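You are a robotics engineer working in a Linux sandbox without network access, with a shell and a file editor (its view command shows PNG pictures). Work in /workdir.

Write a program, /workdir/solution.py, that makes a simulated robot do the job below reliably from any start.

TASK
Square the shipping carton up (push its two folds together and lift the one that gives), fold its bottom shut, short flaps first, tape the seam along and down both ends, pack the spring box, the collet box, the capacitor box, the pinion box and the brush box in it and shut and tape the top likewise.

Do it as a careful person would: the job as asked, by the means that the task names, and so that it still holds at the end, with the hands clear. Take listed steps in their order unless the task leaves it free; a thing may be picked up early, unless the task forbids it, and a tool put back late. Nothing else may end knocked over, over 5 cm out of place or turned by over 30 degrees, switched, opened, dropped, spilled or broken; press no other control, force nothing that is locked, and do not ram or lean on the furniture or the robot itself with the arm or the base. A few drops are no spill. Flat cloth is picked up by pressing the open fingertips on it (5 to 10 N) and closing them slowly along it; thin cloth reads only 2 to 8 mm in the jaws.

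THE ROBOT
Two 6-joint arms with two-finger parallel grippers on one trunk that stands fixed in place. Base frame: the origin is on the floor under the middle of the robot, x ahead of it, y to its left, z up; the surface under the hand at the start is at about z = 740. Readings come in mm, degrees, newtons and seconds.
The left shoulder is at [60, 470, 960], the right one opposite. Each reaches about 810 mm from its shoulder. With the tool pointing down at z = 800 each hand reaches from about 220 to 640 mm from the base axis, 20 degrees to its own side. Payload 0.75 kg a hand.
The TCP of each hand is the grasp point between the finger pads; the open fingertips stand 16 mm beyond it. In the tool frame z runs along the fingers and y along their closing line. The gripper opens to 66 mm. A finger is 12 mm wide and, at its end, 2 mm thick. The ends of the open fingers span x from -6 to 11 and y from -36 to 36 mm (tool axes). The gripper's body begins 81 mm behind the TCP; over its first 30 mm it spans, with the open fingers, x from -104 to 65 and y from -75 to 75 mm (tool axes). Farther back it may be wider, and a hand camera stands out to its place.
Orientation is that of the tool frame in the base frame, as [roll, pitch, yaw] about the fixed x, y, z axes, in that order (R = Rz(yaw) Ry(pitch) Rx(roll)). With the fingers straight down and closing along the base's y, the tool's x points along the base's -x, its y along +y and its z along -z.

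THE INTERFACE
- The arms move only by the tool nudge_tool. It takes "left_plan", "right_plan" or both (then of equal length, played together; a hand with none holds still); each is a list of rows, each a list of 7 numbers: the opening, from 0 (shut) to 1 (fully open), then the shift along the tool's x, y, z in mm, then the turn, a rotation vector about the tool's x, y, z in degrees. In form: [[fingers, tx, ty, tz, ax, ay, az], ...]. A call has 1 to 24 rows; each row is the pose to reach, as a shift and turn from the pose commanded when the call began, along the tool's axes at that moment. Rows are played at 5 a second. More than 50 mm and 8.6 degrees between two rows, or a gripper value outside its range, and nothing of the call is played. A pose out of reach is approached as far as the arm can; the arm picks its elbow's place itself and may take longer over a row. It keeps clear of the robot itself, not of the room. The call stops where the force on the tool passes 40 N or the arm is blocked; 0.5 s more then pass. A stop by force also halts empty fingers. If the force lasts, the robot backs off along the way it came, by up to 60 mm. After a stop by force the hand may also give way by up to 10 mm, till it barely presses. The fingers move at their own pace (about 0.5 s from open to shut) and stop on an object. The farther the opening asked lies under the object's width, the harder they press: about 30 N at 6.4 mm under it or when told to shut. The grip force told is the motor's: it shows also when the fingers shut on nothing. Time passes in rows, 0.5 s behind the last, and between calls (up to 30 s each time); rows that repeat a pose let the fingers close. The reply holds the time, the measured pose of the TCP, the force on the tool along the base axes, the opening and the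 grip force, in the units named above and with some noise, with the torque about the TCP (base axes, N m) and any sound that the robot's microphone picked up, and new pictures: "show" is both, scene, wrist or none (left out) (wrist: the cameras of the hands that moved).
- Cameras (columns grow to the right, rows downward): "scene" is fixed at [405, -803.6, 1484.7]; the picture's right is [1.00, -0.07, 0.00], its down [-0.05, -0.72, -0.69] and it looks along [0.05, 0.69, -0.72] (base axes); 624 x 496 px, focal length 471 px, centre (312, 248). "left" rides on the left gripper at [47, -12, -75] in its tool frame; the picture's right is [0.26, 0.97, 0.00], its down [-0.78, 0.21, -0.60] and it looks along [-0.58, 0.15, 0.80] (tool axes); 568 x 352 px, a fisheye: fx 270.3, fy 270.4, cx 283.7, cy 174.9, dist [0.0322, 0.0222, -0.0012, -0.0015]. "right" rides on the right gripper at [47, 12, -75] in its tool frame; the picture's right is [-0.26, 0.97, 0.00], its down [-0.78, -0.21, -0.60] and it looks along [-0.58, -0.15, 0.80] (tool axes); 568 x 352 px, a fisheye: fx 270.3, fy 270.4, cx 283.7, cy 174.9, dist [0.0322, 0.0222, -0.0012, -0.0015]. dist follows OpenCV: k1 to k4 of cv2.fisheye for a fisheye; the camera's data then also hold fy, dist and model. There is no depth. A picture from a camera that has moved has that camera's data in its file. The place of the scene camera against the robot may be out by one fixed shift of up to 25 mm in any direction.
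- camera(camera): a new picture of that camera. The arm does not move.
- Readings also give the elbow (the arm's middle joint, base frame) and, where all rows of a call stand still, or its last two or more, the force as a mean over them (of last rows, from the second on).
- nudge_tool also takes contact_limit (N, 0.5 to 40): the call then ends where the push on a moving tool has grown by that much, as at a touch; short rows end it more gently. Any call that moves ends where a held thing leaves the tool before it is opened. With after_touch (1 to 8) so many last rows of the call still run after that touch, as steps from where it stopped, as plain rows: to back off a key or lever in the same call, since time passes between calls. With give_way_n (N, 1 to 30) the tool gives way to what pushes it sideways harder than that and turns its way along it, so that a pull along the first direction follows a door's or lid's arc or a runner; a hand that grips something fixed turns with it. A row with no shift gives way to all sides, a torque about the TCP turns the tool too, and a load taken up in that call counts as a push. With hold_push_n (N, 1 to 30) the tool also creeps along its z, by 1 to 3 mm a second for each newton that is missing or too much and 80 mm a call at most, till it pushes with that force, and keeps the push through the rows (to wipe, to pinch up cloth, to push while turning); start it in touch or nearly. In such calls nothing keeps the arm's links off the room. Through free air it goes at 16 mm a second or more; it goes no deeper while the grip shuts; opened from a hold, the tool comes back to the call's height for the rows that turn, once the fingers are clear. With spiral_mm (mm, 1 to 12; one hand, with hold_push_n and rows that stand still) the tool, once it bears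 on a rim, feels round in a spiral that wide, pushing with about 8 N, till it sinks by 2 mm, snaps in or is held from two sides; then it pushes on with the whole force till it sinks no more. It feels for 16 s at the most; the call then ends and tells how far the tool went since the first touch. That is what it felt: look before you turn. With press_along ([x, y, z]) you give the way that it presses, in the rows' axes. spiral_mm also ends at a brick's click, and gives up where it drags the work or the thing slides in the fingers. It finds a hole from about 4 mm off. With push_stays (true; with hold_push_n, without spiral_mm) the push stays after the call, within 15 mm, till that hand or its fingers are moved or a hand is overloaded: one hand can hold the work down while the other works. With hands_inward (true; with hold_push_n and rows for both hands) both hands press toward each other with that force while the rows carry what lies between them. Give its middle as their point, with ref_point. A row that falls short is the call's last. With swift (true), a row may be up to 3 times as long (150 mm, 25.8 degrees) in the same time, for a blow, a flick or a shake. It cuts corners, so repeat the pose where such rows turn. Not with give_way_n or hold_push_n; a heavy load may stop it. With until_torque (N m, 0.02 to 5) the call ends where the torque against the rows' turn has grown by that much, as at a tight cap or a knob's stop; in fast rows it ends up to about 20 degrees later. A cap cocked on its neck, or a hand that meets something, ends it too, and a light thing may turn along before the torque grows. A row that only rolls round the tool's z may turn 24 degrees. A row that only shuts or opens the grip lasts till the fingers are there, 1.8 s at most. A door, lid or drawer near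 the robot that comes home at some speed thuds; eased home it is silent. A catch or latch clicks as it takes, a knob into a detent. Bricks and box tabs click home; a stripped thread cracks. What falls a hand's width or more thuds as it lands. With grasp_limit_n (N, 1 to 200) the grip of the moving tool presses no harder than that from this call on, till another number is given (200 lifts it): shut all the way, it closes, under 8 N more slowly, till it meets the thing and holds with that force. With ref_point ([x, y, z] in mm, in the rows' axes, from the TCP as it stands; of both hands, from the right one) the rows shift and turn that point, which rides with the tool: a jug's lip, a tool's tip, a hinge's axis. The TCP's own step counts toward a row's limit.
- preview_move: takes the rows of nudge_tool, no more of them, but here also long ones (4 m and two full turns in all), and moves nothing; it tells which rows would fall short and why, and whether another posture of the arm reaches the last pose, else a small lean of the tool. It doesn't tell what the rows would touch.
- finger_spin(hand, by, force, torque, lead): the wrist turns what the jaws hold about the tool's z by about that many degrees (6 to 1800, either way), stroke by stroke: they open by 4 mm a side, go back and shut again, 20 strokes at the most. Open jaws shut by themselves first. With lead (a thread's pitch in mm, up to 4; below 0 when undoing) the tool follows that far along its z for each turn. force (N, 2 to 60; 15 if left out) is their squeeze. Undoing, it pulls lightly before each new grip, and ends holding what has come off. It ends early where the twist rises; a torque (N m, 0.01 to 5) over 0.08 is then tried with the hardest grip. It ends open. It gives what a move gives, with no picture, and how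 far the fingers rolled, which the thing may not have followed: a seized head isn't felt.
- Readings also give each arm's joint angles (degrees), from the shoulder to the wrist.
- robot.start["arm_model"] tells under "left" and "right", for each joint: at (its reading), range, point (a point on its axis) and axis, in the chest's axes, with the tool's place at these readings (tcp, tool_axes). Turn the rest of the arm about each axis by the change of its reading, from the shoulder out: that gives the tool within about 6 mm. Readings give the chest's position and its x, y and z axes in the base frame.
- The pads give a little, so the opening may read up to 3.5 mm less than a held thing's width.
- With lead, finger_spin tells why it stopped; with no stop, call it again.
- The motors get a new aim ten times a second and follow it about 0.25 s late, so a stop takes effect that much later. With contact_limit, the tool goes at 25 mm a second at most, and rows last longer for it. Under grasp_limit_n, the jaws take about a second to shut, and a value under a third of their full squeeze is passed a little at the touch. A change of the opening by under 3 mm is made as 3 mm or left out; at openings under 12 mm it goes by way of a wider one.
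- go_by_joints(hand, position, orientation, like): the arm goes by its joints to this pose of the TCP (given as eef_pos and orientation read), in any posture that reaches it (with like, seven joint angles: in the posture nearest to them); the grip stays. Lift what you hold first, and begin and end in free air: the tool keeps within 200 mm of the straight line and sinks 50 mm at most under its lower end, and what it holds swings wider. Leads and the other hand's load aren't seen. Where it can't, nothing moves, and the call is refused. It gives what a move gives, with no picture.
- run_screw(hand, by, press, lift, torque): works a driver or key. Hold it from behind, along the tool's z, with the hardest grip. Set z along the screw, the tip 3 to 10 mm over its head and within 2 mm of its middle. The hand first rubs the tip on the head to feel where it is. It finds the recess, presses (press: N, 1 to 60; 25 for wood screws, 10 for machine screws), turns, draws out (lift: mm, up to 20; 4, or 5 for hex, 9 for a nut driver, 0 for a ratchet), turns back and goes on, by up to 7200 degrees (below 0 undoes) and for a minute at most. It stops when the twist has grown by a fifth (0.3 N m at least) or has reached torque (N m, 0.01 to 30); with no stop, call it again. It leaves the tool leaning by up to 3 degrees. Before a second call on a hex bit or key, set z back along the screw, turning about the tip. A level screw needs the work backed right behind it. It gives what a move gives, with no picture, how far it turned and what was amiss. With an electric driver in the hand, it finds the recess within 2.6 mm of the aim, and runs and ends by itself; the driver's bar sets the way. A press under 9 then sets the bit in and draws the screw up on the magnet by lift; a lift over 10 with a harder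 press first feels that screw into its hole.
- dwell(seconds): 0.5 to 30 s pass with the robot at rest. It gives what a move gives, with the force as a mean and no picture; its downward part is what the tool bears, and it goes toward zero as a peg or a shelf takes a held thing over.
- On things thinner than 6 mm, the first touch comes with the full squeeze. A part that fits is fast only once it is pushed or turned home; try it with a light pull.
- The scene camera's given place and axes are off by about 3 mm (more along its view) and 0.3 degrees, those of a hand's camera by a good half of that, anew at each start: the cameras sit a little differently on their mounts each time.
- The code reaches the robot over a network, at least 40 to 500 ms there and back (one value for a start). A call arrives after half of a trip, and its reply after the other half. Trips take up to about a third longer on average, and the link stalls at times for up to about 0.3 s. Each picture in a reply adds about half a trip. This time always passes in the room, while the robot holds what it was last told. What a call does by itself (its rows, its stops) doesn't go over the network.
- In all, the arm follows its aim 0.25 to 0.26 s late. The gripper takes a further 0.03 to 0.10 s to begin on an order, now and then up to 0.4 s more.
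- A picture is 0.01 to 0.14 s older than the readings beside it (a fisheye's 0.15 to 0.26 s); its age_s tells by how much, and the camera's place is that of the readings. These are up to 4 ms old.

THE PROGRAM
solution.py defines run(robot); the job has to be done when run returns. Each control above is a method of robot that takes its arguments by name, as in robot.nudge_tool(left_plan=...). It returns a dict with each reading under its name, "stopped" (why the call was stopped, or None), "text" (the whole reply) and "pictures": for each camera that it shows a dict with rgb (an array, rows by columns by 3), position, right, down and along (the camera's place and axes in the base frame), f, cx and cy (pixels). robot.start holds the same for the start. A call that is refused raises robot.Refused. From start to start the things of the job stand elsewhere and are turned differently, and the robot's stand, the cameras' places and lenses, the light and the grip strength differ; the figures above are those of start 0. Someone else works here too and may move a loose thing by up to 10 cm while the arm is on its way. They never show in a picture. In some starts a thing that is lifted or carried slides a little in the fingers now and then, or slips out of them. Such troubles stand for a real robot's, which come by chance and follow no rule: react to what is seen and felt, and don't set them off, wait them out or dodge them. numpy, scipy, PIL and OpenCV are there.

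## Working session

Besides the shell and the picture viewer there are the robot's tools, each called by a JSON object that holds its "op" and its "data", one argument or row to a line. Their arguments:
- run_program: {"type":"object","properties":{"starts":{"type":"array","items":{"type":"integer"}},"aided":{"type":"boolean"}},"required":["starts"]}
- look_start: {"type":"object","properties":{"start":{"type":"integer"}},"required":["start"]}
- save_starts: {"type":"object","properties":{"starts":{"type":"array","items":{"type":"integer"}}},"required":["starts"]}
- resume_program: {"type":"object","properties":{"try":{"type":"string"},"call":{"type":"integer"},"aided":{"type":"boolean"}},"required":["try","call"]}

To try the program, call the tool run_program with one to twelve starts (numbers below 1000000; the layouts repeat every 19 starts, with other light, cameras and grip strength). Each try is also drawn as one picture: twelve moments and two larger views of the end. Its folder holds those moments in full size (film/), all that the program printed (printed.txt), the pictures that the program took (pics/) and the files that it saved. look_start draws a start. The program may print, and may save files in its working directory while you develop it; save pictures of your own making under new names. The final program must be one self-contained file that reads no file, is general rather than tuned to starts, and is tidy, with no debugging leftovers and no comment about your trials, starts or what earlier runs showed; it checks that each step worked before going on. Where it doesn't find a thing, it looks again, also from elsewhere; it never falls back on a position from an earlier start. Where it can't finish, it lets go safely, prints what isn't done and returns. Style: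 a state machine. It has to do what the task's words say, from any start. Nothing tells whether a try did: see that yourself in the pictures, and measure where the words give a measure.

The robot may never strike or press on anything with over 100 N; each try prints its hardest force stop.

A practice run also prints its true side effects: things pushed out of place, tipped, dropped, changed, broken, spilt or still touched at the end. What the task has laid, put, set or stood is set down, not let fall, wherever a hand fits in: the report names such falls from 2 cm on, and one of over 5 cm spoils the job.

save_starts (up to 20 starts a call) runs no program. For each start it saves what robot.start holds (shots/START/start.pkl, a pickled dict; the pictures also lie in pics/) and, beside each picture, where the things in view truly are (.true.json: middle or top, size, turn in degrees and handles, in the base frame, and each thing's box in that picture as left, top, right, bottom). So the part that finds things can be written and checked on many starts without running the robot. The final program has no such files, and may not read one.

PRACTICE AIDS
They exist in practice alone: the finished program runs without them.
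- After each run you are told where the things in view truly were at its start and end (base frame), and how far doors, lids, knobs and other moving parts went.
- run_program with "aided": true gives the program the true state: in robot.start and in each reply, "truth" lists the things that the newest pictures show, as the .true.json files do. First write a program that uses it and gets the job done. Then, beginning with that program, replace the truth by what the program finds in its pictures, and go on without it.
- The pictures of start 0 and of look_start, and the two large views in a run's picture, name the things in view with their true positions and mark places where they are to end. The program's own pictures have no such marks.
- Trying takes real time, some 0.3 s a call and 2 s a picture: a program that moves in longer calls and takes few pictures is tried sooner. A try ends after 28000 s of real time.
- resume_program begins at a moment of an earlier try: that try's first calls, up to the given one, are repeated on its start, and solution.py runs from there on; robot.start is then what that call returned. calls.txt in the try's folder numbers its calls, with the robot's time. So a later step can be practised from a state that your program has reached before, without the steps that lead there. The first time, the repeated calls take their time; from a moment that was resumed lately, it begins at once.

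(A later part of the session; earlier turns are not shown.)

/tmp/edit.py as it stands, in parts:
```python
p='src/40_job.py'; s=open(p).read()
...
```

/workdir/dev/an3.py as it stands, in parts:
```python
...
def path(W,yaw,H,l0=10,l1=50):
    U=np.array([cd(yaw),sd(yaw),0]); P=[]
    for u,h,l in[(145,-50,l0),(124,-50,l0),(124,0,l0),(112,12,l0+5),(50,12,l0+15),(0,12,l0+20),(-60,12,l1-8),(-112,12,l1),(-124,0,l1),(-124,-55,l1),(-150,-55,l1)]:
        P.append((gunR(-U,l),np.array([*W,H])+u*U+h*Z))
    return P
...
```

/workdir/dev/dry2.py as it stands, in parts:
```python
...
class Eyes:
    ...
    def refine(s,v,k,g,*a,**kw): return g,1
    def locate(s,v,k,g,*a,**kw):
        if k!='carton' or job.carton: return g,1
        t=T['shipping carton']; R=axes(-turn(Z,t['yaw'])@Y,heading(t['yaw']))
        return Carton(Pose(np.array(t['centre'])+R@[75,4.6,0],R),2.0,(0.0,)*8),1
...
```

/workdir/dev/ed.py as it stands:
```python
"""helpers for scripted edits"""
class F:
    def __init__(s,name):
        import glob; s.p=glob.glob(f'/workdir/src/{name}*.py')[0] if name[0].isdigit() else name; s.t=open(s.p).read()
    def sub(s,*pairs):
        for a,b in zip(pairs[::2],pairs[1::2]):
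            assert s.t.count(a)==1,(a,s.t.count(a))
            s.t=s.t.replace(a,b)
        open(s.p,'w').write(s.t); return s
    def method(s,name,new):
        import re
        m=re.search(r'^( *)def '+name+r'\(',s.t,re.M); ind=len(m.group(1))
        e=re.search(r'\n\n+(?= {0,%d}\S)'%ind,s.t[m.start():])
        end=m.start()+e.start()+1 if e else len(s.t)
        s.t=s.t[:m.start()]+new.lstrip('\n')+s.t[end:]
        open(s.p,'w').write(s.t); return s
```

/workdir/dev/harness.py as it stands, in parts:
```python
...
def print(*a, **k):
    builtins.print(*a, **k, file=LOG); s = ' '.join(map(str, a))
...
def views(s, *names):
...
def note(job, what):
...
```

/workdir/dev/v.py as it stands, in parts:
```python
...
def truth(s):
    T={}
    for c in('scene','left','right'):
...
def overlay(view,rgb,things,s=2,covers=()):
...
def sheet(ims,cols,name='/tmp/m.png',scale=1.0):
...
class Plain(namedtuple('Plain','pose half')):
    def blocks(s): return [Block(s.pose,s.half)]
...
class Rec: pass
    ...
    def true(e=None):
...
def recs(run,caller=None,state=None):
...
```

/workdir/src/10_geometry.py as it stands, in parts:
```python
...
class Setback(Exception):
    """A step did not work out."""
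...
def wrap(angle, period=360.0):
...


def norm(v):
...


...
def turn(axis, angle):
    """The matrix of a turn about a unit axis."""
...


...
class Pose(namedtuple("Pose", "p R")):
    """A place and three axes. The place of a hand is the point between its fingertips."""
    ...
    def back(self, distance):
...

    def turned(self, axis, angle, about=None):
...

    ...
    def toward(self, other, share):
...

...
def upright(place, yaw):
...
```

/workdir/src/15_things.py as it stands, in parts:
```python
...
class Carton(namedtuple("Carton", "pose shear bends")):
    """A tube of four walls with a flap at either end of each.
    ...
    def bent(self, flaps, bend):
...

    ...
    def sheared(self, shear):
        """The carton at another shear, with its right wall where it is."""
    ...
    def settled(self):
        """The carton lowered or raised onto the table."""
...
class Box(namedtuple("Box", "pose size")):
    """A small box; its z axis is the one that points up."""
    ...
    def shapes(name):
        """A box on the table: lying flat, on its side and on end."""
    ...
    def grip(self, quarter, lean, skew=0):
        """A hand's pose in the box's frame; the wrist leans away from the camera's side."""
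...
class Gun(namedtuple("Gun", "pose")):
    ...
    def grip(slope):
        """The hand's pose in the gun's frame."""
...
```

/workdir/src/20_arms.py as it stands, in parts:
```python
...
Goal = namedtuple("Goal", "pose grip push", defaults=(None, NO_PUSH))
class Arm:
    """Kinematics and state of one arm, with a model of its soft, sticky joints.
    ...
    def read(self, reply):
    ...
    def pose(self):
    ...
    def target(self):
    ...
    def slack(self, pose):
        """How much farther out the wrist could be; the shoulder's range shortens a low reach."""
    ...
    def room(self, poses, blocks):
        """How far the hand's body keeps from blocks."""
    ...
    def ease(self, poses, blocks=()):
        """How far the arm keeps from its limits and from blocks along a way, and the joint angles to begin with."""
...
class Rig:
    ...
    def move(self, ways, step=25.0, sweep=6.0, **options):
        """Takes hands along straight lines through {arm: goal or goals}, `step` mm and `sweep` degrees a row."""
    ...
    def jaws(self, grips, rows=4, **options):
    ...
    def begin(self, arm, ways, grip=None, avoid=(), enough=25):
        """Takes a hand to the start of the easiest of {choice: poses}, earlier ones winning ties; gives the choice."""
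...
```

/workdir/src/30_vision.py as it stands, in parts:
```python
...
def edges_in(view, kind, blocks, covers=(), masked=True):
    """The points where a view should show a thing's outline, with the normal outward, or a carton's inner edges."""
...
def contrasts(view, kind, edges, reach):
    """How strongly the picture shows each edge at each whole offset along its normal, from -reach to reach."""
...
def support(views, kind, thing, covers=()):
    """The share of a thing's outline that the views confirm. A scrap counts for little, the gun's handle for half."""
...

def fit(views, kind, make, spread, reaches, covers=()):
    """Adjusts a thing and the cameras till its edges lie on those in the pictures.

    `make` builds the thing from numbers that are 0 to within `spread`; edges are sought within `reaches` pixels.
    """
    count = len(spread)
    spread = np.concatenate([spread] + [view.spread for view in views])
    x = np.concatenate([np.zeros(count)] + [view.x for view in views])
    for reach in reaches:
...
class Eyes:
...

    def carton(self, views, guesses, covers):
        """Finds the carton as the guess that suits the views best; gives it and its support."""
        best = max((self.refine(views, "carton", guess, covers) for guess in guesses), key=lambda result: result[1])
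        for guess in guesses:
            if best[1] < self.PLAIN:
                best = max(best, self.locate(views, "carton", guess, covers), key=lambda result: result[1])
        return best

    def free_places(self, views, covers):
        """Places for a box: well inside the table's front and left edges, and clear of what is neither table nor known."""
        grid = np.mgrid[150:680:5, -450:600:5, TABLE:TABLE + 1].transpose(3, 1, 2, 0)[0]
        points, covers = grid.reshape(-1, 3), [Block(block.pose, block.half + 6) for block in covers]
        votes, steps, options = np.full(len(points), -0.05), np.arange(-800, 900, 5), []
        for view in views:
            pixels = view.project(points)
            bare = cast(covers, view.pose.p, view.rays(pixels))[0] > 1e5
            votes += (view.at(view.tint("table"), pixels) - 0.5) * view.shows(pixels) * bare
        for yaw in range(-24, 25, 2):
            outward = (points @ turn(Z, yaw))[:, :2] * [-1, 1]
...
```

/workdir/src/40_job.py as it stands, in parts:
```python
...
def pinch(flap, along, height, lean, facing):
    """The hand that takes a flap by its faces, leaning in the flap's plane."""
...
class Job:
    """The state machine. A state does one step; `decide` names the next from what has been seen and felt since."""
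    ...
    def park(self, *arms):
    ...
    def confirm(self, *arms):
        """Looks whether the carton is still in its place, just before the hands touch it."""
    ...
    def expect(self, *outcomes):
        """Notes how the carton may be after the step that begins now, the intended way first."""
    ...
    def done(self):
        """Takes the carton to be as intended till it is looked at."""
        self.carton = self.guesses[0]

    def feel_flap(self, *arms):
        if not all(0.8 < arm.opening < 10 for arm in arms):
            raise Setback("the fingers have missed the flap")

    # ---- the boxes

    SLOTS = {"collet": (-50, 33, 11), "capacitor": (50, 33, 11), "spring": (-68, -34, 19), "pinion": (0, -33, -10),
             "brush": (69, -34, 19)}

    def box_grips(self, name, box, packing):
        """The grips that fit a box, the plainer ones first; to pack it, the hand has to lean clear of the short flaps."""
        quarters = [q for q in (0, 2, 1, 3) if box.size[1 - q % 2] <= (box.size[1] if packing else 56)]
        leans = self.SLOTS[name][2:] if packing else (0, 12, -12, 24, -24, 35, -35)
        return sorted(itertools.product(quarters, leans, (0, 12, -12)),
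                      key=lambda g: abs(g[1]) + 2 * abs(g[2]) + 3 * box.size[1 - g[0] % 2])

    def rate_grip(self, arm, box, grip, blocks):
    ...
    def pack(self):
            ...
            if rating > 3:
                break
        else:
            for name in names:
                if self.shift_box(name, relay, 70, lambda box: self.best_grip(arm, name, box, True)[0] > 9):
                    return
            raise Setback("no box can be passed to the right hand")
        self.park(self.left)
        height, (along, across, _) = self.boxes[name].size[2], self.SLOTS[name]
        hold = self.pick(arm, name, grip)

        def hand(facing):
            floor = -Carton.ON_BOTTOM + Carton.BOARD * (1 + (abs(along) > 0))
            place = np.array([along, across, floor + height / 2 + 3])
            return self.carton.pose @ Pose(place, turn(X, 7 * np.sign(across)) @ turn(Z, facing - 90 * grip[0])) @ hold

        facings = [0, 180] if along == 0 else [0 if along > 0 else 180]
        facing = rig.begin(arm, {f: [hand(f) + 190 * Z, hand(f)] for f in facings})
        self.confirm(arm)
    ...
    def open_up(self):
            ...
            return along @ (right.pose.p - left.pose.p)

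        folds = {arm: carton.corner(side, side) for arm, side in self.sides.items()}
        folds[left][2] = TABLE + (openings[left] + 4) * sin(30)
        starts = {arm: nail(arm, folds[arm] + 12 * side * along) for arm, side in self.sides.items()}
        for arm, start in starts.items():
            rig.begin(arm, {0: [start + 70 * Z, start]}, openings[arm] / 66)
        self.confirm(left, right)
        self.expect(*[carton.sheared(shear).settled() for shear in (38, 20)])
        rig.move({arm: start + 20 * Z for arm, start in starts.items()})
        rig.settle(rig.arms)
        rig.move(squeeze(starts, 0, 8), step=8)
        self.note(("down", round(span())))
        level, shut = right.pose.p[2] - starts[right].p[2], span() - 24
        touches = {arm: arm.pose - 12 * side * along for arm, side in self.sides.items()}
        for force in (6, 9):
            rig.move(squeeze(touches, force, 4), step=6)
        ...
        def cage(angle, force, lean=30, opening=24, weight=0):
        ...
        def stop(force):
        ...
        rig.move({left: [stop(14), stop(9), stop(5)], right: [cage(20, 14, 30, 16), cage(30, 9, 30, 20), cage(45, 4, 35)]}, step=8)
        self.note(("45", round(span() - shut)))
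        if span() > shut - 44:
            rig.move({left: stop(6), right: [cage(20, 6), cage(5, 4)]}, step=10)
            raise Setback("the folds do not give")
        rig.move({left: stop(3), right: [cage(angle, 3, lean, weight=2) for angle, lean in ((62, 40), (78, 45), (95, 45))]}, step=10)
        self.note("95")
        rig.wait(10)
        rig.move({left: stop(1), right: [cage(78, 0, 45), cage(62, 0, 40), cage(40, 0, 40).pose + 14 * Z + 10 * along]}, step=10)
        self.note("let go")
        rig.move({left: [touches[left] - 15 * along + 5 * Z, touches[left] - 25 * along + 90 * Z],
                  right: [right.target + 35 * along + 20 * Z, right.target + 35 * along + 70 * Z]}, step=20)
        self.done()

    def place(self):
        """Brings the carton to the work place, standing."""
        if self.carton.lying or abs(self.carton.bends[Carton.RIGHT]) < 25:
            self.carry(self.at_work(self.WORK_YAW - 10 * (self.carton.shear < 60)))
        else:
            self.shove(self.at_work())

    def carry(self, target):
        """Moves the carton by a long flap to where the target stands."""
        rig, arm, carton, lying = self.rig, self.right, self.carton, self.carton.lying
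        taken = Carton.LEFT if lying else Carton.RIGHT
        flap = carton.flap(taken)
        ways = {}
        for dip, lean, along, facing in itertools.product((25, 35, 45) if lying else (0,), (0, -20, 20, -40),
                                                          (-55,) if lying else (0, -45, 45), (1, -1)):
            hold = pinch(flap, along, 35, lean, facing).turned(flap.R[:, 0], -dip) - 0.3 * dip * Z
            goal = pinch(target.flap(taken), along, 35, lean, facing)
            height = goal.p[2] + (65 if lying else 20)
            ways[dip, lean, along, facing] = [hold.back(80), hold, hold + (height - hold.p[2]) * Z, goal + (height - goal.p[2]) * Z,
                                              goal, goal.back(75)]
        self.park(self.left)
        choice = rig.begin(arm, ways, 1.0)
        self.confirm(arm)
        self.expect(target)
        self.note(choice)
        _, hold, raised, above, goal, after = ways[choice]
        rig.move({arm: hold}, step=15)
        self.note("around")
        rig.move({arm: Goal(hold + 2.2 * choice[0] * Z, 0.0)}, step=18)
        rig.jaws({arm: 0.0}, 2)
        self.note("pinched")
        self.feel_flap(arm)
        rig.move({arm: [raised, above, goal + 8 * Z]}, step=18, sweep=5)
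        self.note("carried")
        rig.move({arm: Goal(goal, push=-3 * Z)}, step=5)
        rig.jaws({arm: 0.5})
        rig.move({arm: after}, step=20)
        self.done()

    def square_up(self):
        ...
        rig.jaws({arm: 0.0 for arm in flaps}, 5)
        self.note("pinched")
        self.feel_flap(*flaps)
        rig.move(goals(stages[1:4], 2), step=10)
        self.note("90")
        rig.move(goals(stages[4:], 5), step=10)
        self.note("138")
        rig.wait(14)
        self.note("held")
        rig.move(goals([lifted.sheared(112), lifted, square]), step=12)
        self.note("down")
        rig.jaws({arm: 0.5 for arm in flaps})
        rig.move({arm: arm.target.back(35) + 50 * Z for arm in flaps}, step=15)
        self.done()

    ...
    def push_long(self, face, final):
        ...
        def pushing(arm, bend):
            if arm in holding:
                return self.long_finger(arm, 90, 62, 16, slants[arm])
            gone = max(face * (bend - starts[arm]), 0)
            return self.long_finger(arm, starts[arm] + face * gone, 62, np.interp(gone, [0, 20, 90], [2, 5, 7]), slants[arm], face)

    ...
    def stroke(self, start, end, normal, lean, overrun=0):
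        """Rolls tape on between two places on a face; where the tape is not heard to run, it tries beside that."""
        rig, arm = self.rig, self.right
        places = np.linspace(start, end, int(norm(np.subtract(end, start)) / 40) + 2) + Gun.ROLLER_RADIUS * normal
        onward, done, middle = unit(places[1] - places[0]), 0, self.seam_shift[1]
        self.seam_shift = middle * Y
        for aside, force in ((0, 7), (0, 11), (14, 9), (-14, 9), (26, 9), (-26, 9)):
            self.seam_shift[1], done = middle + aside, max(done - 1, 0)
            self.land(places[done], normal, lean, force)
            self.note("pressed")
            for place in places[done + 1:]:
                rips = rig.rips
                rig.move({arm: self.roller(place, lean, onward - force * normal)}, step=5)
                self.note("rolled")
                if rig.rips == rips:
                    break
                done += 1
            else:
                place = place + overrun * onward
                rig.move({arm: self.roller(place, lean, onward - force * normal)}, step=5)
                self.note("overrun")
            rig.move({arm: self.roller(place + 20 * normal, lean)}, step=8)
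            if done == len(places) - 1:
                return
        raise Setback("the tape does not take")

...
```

```bash
cd /workdir && grep -B6 -A8 "missed the brush" runs/090_start5/log.txt runs/090_start12/log.txt | cut -d: -f2- | cut -c1-150; grep -h "find bru\|locate bru" runs/090_start{5,12}/log.txt
```

```text
runs/090_start5/log.txt-#112 ('picked', 'capacitor', (0, 0, 0)) l[-3  0 -3]o44 C[ 461 -183  747] y-48 t0 w2 b0/0/0/0
runs/090_start5/log.txt-#117 ('down', 'capacitor') l[-2  2 -2]o44  box[-301   12 -326] y-0 t0
runs/090_start5/log.txt-   locate cap 0.92 d[ 8 -2  0] y-2 
runs/090_start5/log.txt-== #123 t=304 r=169 clear
runs/090_start5/log.txt-   locate bru 0.90 d[ 5 -2  0] y-2 
runs/090_start5/log.txt-#131 ('picked', 'brush', (0, -12, 0)) l[-1  2 -1]o0 C[ 461 -183  747] y-48 t0 w2 b-0/0/0/0
clear: the fingers have missed the brush box
runs/090_start5/log.txt-== #134 t=328 r=180 seek
runs/090_start5/log.txt-   find bru 0.93 d[3 1 0] y-3 
runs/090_start5/log.txt-== #143 t=349 r=191 slide
runs/090_start5/log.txt-   locate 0.93 d[0 0 0] y-1 w0 b0/0/0/0  C[ 461 -183  747] y-48 t0 w2 b-0/0/0/0 
runs/090_start5/log.txt-#150 [(20, -1), (10, -1)] l[-4  1  0]o0 r[-2  1  2]o0 C[ 461 -183  747] y-47 t1 w2 b0/0/0/0
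runs/090_start5/log.txt-#151 dragged l[ 0  4 -1]o0 r[0 0 3]o0 C[458 -81 747] y-78 t0 w2 b0/0/0/0
runs/090_start5/log.txt-   carton 0.98 d[0 0 0] y-1 w0 b0/0/0/-0  C[457 -81 747] y-79 t0 w2 b0/0/0/0 
runs/090_start5/log.txt-== #157 t=379 r=210 open_up
--
runs/090_start12/log.txt-#69 ('picked', 'capacitor', (0, 0, 0)) l[-2 -1  1]o44 C[ 460 -346  747] y-82 t0 w2 b0/0/0/0
runs/090_start12/log.txt-#74 ('down', 'capacitor') l[-2  0  0]o44 C[ 460 -346  747] y-81 t0 w2 b0/0/0/0 box[-528   10 -137] y-9 t0
runs/090_start12/log.txt-   locate cap 0.92 d[ 5 -1  0] y-1 
runs/090_start12/log.txt-== #80 t=199 r=108 clear
runs/090_start12/log.txt-   locate bru 0.90 d[ 5 -4  0] y0 
runs/090_start12/log.txt-#91 ('picked', 'brush', (2, 35, -12)) l[ 5 -1  7]o0 C[ 460 -346  747] y-82 t0 w2 b0/0/0/0
clear: the fingers have missed the brush box
runs/090_start12/log.txt-== #94 t=228 r=121 seek
runs/090_start12/log.txt-   find bru 0.95 d[ 3 -2  0] y1 
runs/090_start12/log.txt-== #103 t=251 r=134 clear
runs/090_start12/log.txt-   locate pin 0.90 d[2 0 0] y-0 
runs/090_start12/log.txt-#112 ('picked', 'pinion', (0, -12, 0)) l[ 2  2 -1]o49 
runs/090_start12/log.txt-#117 ('down', 'pinion') l[-1  3  0]o49 C[ 461 -346  747] y-82 t0 w2 b0/0/0/0 box[-534   14   92] y-8 t1
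runs/090_start12/log.txt-   locate pin 0.90 d[5 0 0] y-0 
runs/090_start12/log.txt-== #123 t=297 r=156 slide
   find bru 0.93 d[3 1 0] y-2 
   locate bru 0.90 d[ 5 -2  0] y-2 
   find bru 0.93 d[3 1 0] y-3 
   find bru 0.95 d[ 2 -3  0] y-0 
   locate bru 0.90 d[ 5 -4  0] y0 
   find bru 0.95 d[ 3 -2  0] y1 
```

```bash
cd /workdir && cat > /tmp/t.py <<'EOF'
exec(open('/workdir/dev/v.py').read())
ims=[]
for run,lo,hi in (('090_start5',123,143),('090_start12',80,103)):
    for r in recs(run):
        if lo<r.n<=hi:
            t=r.truth.get('brush box'); print(r.name,r.caller,t and (t['centre'],t['yaw'],t['tilt'],t['size']), r.gauge)
            if r.caller=='pick':
                a=r.E.arms[r.views[0].name]; print(a.name,a.pose.p,a.pose.R[:,2],a.opening)
                ims.append(overlay(r.views[0],r.views[0].rgb,[],1))
sheet(ims,2)
EOF
python /tmp/t.py; sed -n 125,134p runs/090_start5/calls.txt | cut -c1-200
```

```text
090_start5:127 pick ([522.0, 89.0, 752.0], -60.0, 0, [56.0, 36.0, 24.0]) [-0.  -6.6  0.3]
left [516.9  97.2 841.5] [ 0.1 -0.2 -1. ] 60.0
090_start5:138 seek ([614.0, 104.0, 752.0], -64.0, 0, [56.0, 36.0, 24.0]) [-0.  -6.6  0.3]
090_start5:143 seek ([614.0, 104.0, 752.0], -64.0, 0, [56.0, 36.0, 24.0]) [-0.  -6.6  0.3]
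090_start12:85 pick ([567.0, -12.0, 752.0], 170.0, 0, [56.0, 36.0, 24.0]) [ 0.8 -3.3  0.3]
left [517.    2.7 829.3] [ 0.5 -0.2 -0.8] 60.0
090_start12:98 seek ([560.0, 77.0, 752.0], 170.0, 0, [56.0, 36.0, 24.0]) [ 0.8 -3.3  0.3]
090_start12:103 seek ([560.0, 77.0, 752.0], 170.0, 0, [56.0, 36.0, 24.0]) [ 0.8 -3.3  0.3]
125 310.8 s nudge_tool
126 315.2 s nudge_tool
127 315.4 s camera
128 317.4 s nudge_tool
129 318.6 s nudge_tool
130 320.3 s nudge_tool
131 322.3 s nudge_tool
132 323.6 s nudge_tool
133 325.4 s nudge_tool
134 328.5 s nudge_tool
```

View /tmp/m.png

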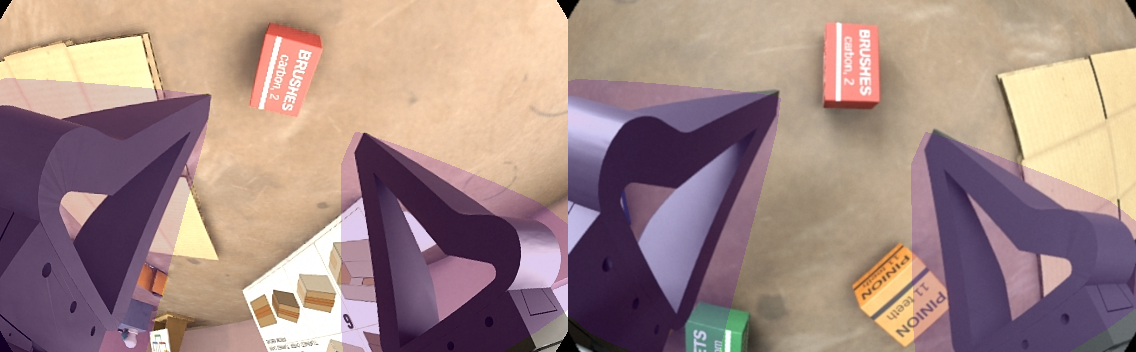

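```bash
cd /workdir && for s in 12; do echo "-- $s"; awk '/ take_gun$/{p=1} p' runs/090_start$s/log.txt | cut -c1-165 | head -75; done
```

```text
-- 12
== #287 t=750 r=456 take_gun
   refine gun 0.90 d[-2 -2  0] y-1 
#296 gripped l[-1  3  0]o66 r[0 0 0]o22 C[ 439 -162  864] y-41 t0 w89 b87/8/88/52
== #297 t=777 r=475 tape
   held_gun 0.69 hold[-50. -17. -12.] s44 roller error [ 6.9 12.8 -1.9] 
   locate 0.85 d[0 1 0] y-0 w2 b21/84/-4/0  C[ 439 -162  864] y-40 t0 w89 b87/8/88/52 
#310 held l[-22  -1 -21]o66 r[-2  2  7]o22 C[ 464 -117  864] y-46 t0 w90 b89/85/112/45 roller[171 -70  90] lean10 hold[-46 -16 -10] s46
#315 pressed l[-21   0 -21]o65 r[ 2 -2 -1]o23 C[ 464 -117  864] y-46 t0 w90 b89/86/112/45 roller[126 -44 -45] lean9 hold[-48 -17 -10] s47
#316 rolled l[-21   0 -21]o65 r[-1 -1 -3]o24 C[ 464 -117  864] y-46 t0 w90 b89/86/112/46 roller[126 -48 -18] lean10 hold[-49 -17  -9] s47
#323 pressed l[-22   1 -25]o65 r[ 5 -7 -4]o26 C[ 459 -119  864] y-48 t0 w91 b90/90/115/49 roller[130 -50 -51] lean14 hold[-53 -17 -10] s51
#324 rolled l[-24   1 -26]o65 r[ -1  -3 -12]o26 C[ 456 -120  865] y-49 t1 w91 b92/90/115/49 roller[129 -53 -32] lean14 hold[-52 -18 -10] s52
#333 pressed l[-26   0 -26]o65 r[ 2 -2 -7]o26 C[ 449 -123  864] y-52 t0 w91 b93/91/114/50 roller[137 -34 -53] lean19 hold[-59 -18 -12] s56
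#334 rolled l[-27   0 -26]o64 r[ -7   8 -10]o28 C[ 448 -124  864] y-53 t0 w91 b93/91/114/50 roller[134 -37 -26] lean22 hold[-59 -19 -13] s58
#342 pressed l[-28   0 -26]o64 r[ 0 -6  4]o25 C[ 446 -126  864] y-54 t0 w91 b93/91/114/50 roller[136 -62 -49] lean17 hold[-64 -18 -16] s56
#343 rolled l[-27   0 -26]o64 r[-12   8  -5]o26 C[ 447 -125  864] y-54 t0 w91 b93/91/114/50 roller[133 -78 -24] lean21 hold[-64 -19 -17] s60
#352 pressed l[-28  -1 -26]o64 r[ 3  0 -2]o26 C[ 444 -127  864] y-55 t0 w91 b94/91/114/50 roller[140 -39 -49] lean23 hold[-70 -19 -19] s64
#353 rolled l[-28   0 -26]o64 r[-10  14  -9]o28 C[ 443 -129  864] y-57 t0 w92 b93/91/114/49 roller[134 -41 -23] lean26 hold[-71 -19 -19] s65
#363 pressed l[-25   1 -26]o64 r[-5 -1  2]o28 C[ 442 -129  864] y-59 t0 w92 b94/91/113/49 roller[145 -86 -47] lean27 hold[-77 -20 -22] s63
#364 rolled l[-25   1 -25]o64 r[-13   9  -2]o29 C[ 438 -132  864] y-63 t0 w92 b93/91/112/49 roller[136 -82 -21] lean28 hold[-78 -20 -23] s64
tape: the tape does not take
== #369 t=920 r=604 put_gun
!! STOP 375 stopped in row 8 (right hand): the held thing left the tool; the commanded pose is now the measured one
put_gun: stopped in row 8 (right hand): the held thing left the tool; the commanded pose is now the measured one
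   carton 0.76 d[ 2 -1  0] y-1 w-1 b3/37/3/48  C[ 427 -100  864] y-67 t0 w90 b87/53/87/42 
== #383 t=960 r=633 seek
   find gun 0.64 at [ 724. -764.  769.] ? 4s
== #392 t=988 r=655 take_gun
take_gun: the right arm is too short
== #392 t=988 r=655 take_gun
take_gun: the right arm is too short
== #392 t=988 r=655 take_gun
take_gun: the right arm is too short
== #392 t=988 r=655 take_gun
take_gun: the right arm is too short
Giving up at 'take_gun': the bottom is not shut and taped; the spring box is not packed; the collet box is not packed; the capacitor box is not packed; the pinion bo
end r=655 cpu=27
```

```bash
cd /workdir && cat > /tmp/e.py <<'EOF'
import sys; sys.path.insert(0,'/workdir/dev')
from ed import F
v=F('30')
v.sub('''def fit(views, kind''','''def merit(views, carton, covers):
    """How many of the pictures' edges a carton explains, less those that it claims in vain."""
    edges = [edges_in(view, "carton", carton.blocks(), covers) for view in views]
    return sum((np.minimum(contrasts(view, "carton", found, 3).max(1), 0.8) - 0.35) @ np.where(found.outline, 1, 0.5)
               for view, found in zip(views, edges))


def fit(views, kind''')
v.method('carton','''
    def carton(self, views, guesses, covers):
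        """Finds the carton as the guess that suits the views best, trying every bend of each flap; gives it and its support."""
        def worth(carton):
            return merit(views, carton, covers)

        def swept(carton):
            for flap in (1, 3, 0, 2) if carton.shear > 14 and not carton.lying else ():
                if carton.bends[flap] != 90 and (flap % 2 or min(carton.bends[1:4:2]) < 35):
                    carton = max([carton] + [carton.bent([flap], bend) for bend in np.arange(-92.0, 101, 8)], key=worth)
            return self.refine(views, "carton", carton, covers, (7, 5, 3, 3))

        best = swept(max((self.refine(views, "carton", guess, covers)[0] for guess in guesses), key=worth))
        for guess in guesses:
            if best[1] < self.PLAIN:
                best = max(best, swept(self.locate(views, "carton", guess, covers)[0]), key=lambda result: worth(result[0]))
        return best
''')
f=F('40')
f.sub('for shear in (38, 20)])','for shear in (62, 45, 30, 16)])',
'''        rig.move({left: stop(1), right: [cage(78, 0, 45), cage(62, 0, 40), cage(40, 0, 40).pose + 14 * Z + 10 * along]}, step=10)
        self.note("let go")
        rig.move({left: [touches[left] - 15 * along + 5 * Z, touches[left] - 25 * along + 90 * Z],
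                  right: [right.target + 35 * along + 20 * Z, right.target + 35 * along + 70 * Z]}, step=20)
''','''        free = cage(74, 0, 45).pose + 5 * Z
        rig.move({left: stop(1), right: [cage(85, 0, 45), free, free + 85 * along]}, step=10)
        self.note("let go")
        rig.move({left: [touches[left] - 15 * along + 5 * Z, touches[left] - 25 * along + 90 * Z], right: free + 90 * along + 50 * Z}, step=20)
''',
'''    SLOTS = {"collet": (-50, 33, 11), "capacitor": (50, 33, 11), "spring": (-68, -34, 19), "pinion": (0, -33, -10),
             "brush": (69, -34, 19)}
''','''    # The tall boxes stand in the middle, out of the short flaps' way: along, across, the hand's lean and its headings.
    SLOTS = {"collet": (-29, 32, -11, [270]), "capacitor": (31, 33, -11, [270]), "pinion": (0, -39, -10, [0, 180]),
             "spring": (-69, -36, 19, [180]), "brush": (70, -36, 19, [0])}
''','leans = self.SLOTS[name][2:] if packing','leans = self.SLOTS[name][2:3] if packing',
'height, (along, across, _) = self.boxes','height, (along, across, _, facings) = self.boxes',
'''            floor = -Carton.ON_BOTTOM + Carton.BOARD * (1 + (abs(along) > 0))
            place = np.array([along, across, floor + height / 2 + 3])
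            return self.carton.pose @ Pose(place, turn(X, 7 * np.sign(across)) @ turn(Z, facing - 90 * grip[0])) @ hold

        facings = [0, 180] if along == 0 else [0 if along > 0 else 180]
''','''            floor = -Carton.ON_BOTTOM + Carton.BOARD * (1 + (abs(along) > 0))
            place = np.array([along, across, floor + height / 2 + 3])
            inward = turn(Y, -7 * np.sign(along)) if facing % 180 else turn(X, 7 * np.sign(across))
            return self.carton.pose @ Pose(place, inward @ turn(Z, facing - 90 * grip[0])) @ hold

''',
'if self.carton.lying or abs(self.carton.bends[Carton.RIGHT]) < 25:','if self.carton.lying or min(self.carton.bends[1:4:2]) < 35:',
'[0, 20, 90], [2, 5, 7])','[0, 20, 70, 90], [2, 5, 6, 9])')
f.method('carry','''
    def carry(self, target):
        """Moves the carton by a flap to where the target stands; by a flap that leans, or with a load, it stays on the table."""
        rig, arm, carton, lying = self.rig, self.right, self.carton, self.carton.lying
        flaps = [Carton.LEFT] if lying else [Carton.RIGHT, Carton.LEFT] + [Carton.FAR, Carton.NEAR] * carton.has_bottom
        ways = {}
        for flap, dip, lean, along, facing in itertools.product([flap for flap in flaps if carton.bends[flap] < 35], (25, 35, 45) if lying else (0,),
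                                                                (0, -20, 20, -40), (-55,) if lying else (0, -45, 45), (1, -1)):
            hold = pinch(carton.flap(flap), along, 35, lean, facing).turned(carton.flap(flap).R[:, 0], -dip) - 0.3 * dip * Z
            goal = pinch(target.flap(flap), along, 35, lean, facing)
            height = goal.p[2] + (65 if lying else 20 * (abs(carton.bends[flap]) < 25 and not self.packed))
            ways[flap, dip, lean, along, facing] = [hold.back(80), hold, hold + (height - hold.p[2]) * Z,
                                                    goal + (height - goal.p[2]) * Z, goal, goal.back(75)]
        self.park(self.left)
        choice = rig.begin(arm, ways, 1.0)
        self.confirm(arm)
        self.expect(target)
        self.note(choice)
        _, hold, raised, above, goal, after = ways[choice]
        rig.move({arm: hold}, step=15)
        self.note("around")
        rig.move({arm: Goal(hold + 2.2 * choice[1] * Z, 0.0)}, step=18)
        rig.jaws({arm: 0.0}, 2)
        self.note("pinched")
        self.feel_flap(arm)
        rig.move({arm: [raised, above, goal.toward(above, 0.2)]}, step=18, sweep=5)
        self.note("carried")
        rig.move({arm: Goal(goal, push=-3 * Z)}, step=5)
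        rig.jaws({arm: 0.5})
        rig.move({arm: after}, step=20)
        self.done()
''')
f.sub('''        self.note("held")
        self.stroke([end, 0, -46]''','''        self.note("held")
        if abs(left.pose.p[2] - press.p[2] - 5) > 15:
            raise Setback("the flaps do not lie flat under the hand")
        self.stroke([end, 0, -46]''','for aside, force in ((0, 7), (0, 11), (14, 9), (-14, 9), (26, 9), (-26, 9)):','for aside, force in ((0, 7), (0, 9), (14, 8), (-14, 8)):')
EOF
python /tmp/e.py; cat > /tmp/t.py <<'EOF'
exec(open('/workdir/dev/v.py').read())
R=[r for run in ('090','091','093','095') for r in recs(run,'inspect')]
E=[]
for r in R:
    try: T=r.true()
    except Exception as e: continue
    if T.shear<14 or (r.name.startswith('090_start5') and r.n>600): continue
    g=r.guesses
    if g[-1].shear<14: g=[g[-1].sheared(s).settled() for s in (62,45,30,16)]+g[-1:]
    t=time.time(); c,sh=r.E.carton(r.views,g,r.covers); t1=time.time()-t
    err=np.array(c.bends[:4])-T.bends[:4]; E.append((*err,c.shear-T.shear,*(c.pose.p-T.pose.p),wrap(c.yaw-T.yaw,180),sh,t1))
    if np.abs(err).max()>9 or abs(c.shear-T.shear)>5 or norm(c.pose.p-T.pose.p)>10:
        print(r.name,f'{sh:.2f}',np.array(T.bends[:4]).round(),err.round(),round(c.shear-T.shear),(c.pose.p-T.pose.p).round(),f'{t1:.1f}s')
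E=np.array(E); print(len(E),E.mean(0),E.std(0),E[:,9].min())
# hand room in the slots
reply=R[0].last; arm=Arm('right',reply)
c=Carton(upright([445,-160,790.5],-45),90.,(0,-55,0,-55)+(90,)*4)
for name,(along,across,lean,facings) in Job.SLOTS.items():
    box=Box.shapes(name)[0]; hold=box.grip(0,lean)
    for facing in facings:
        place=np.array([along,across,-Carton.ON_BOTTOM+4*(1+(abs(along)>0))+box.size[2]/2+3])
        inward = turn(Y, -7 * np.sign(along)) if facing % 180 else turn(X, 7 * np.sign(across))
        h=c.pose@Pose(place,inward@turn(Z,facing))@hold
        print(name,facing,round(arm.room([h+z*Z for z in range(0,150,10)],c.blocks())),round(arm.ease([h+190*Z,h])[0]),round(arm.slack(h+190*Z)))
EOF
timeout 570 python /tmp/t.py
```

```text
090_start0:378 0.86 [87.  5. 88. 53.] [-1.  1.  0. 19.] 4 [ 5.  6. -0.] 1.7s
090_start12:270 0.90 [88.  8. 87. 53.] [ -0.   1. -47.  -0.] 0 [ 1.  1. -0.] 1.7s
090_start18:101 0.82 [0. 0. 0. 0.] [ 29.   1.   2. -14.] -1 [-0.  1. -1.] 1.0s
090_start5:551 0.83 [88. 54. 88. 46.] [ 2. 36.  2. 44.] -4 [ 4. -4. -0.] 0.4s
090_start5:571 0.81 [88. 53. 87. 46.] [ 2. 37.  3. 44.] 2 [ 2.  1. -0.] 0.4s
79 [ 0.5  2.3  0.5  0.4  0.8  2.2  1.3 -0.2 -0.6  0.9  1.9] [3.4 5.7 5.5 7.8 0.9 0.8 1.6 0.1 0.5 0.  0.8] 0.7237687366167024
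collet 270 18 25 73
capacitor 270 16 25 71
pinion 0 12 25 70
pinion 180 12 25 77
spring 180 5 25 78
brush 0 3 25 81
```

```bash
cd /workdir; ls; ls runs | tail -20; wc -l src/*.py
```

```text
dev
old
pics
runs
shots
solution.py
src
start0
view
083_start18
084_start18
085_start0
085_start13
085_start16
086_start18
087_start0
087_start12
087_start5
088_start5
089_start5
090_start0
090_start12
090_start18
090_start5
091_start0
092_start0
093_start0
094_start0
095_start0
   132 src/10_geometry.py
   121 src/15_things.py
   364 src/20_arms.py
   454 src/30_vision.py
   899 src/40_job.py
  1970 total
```

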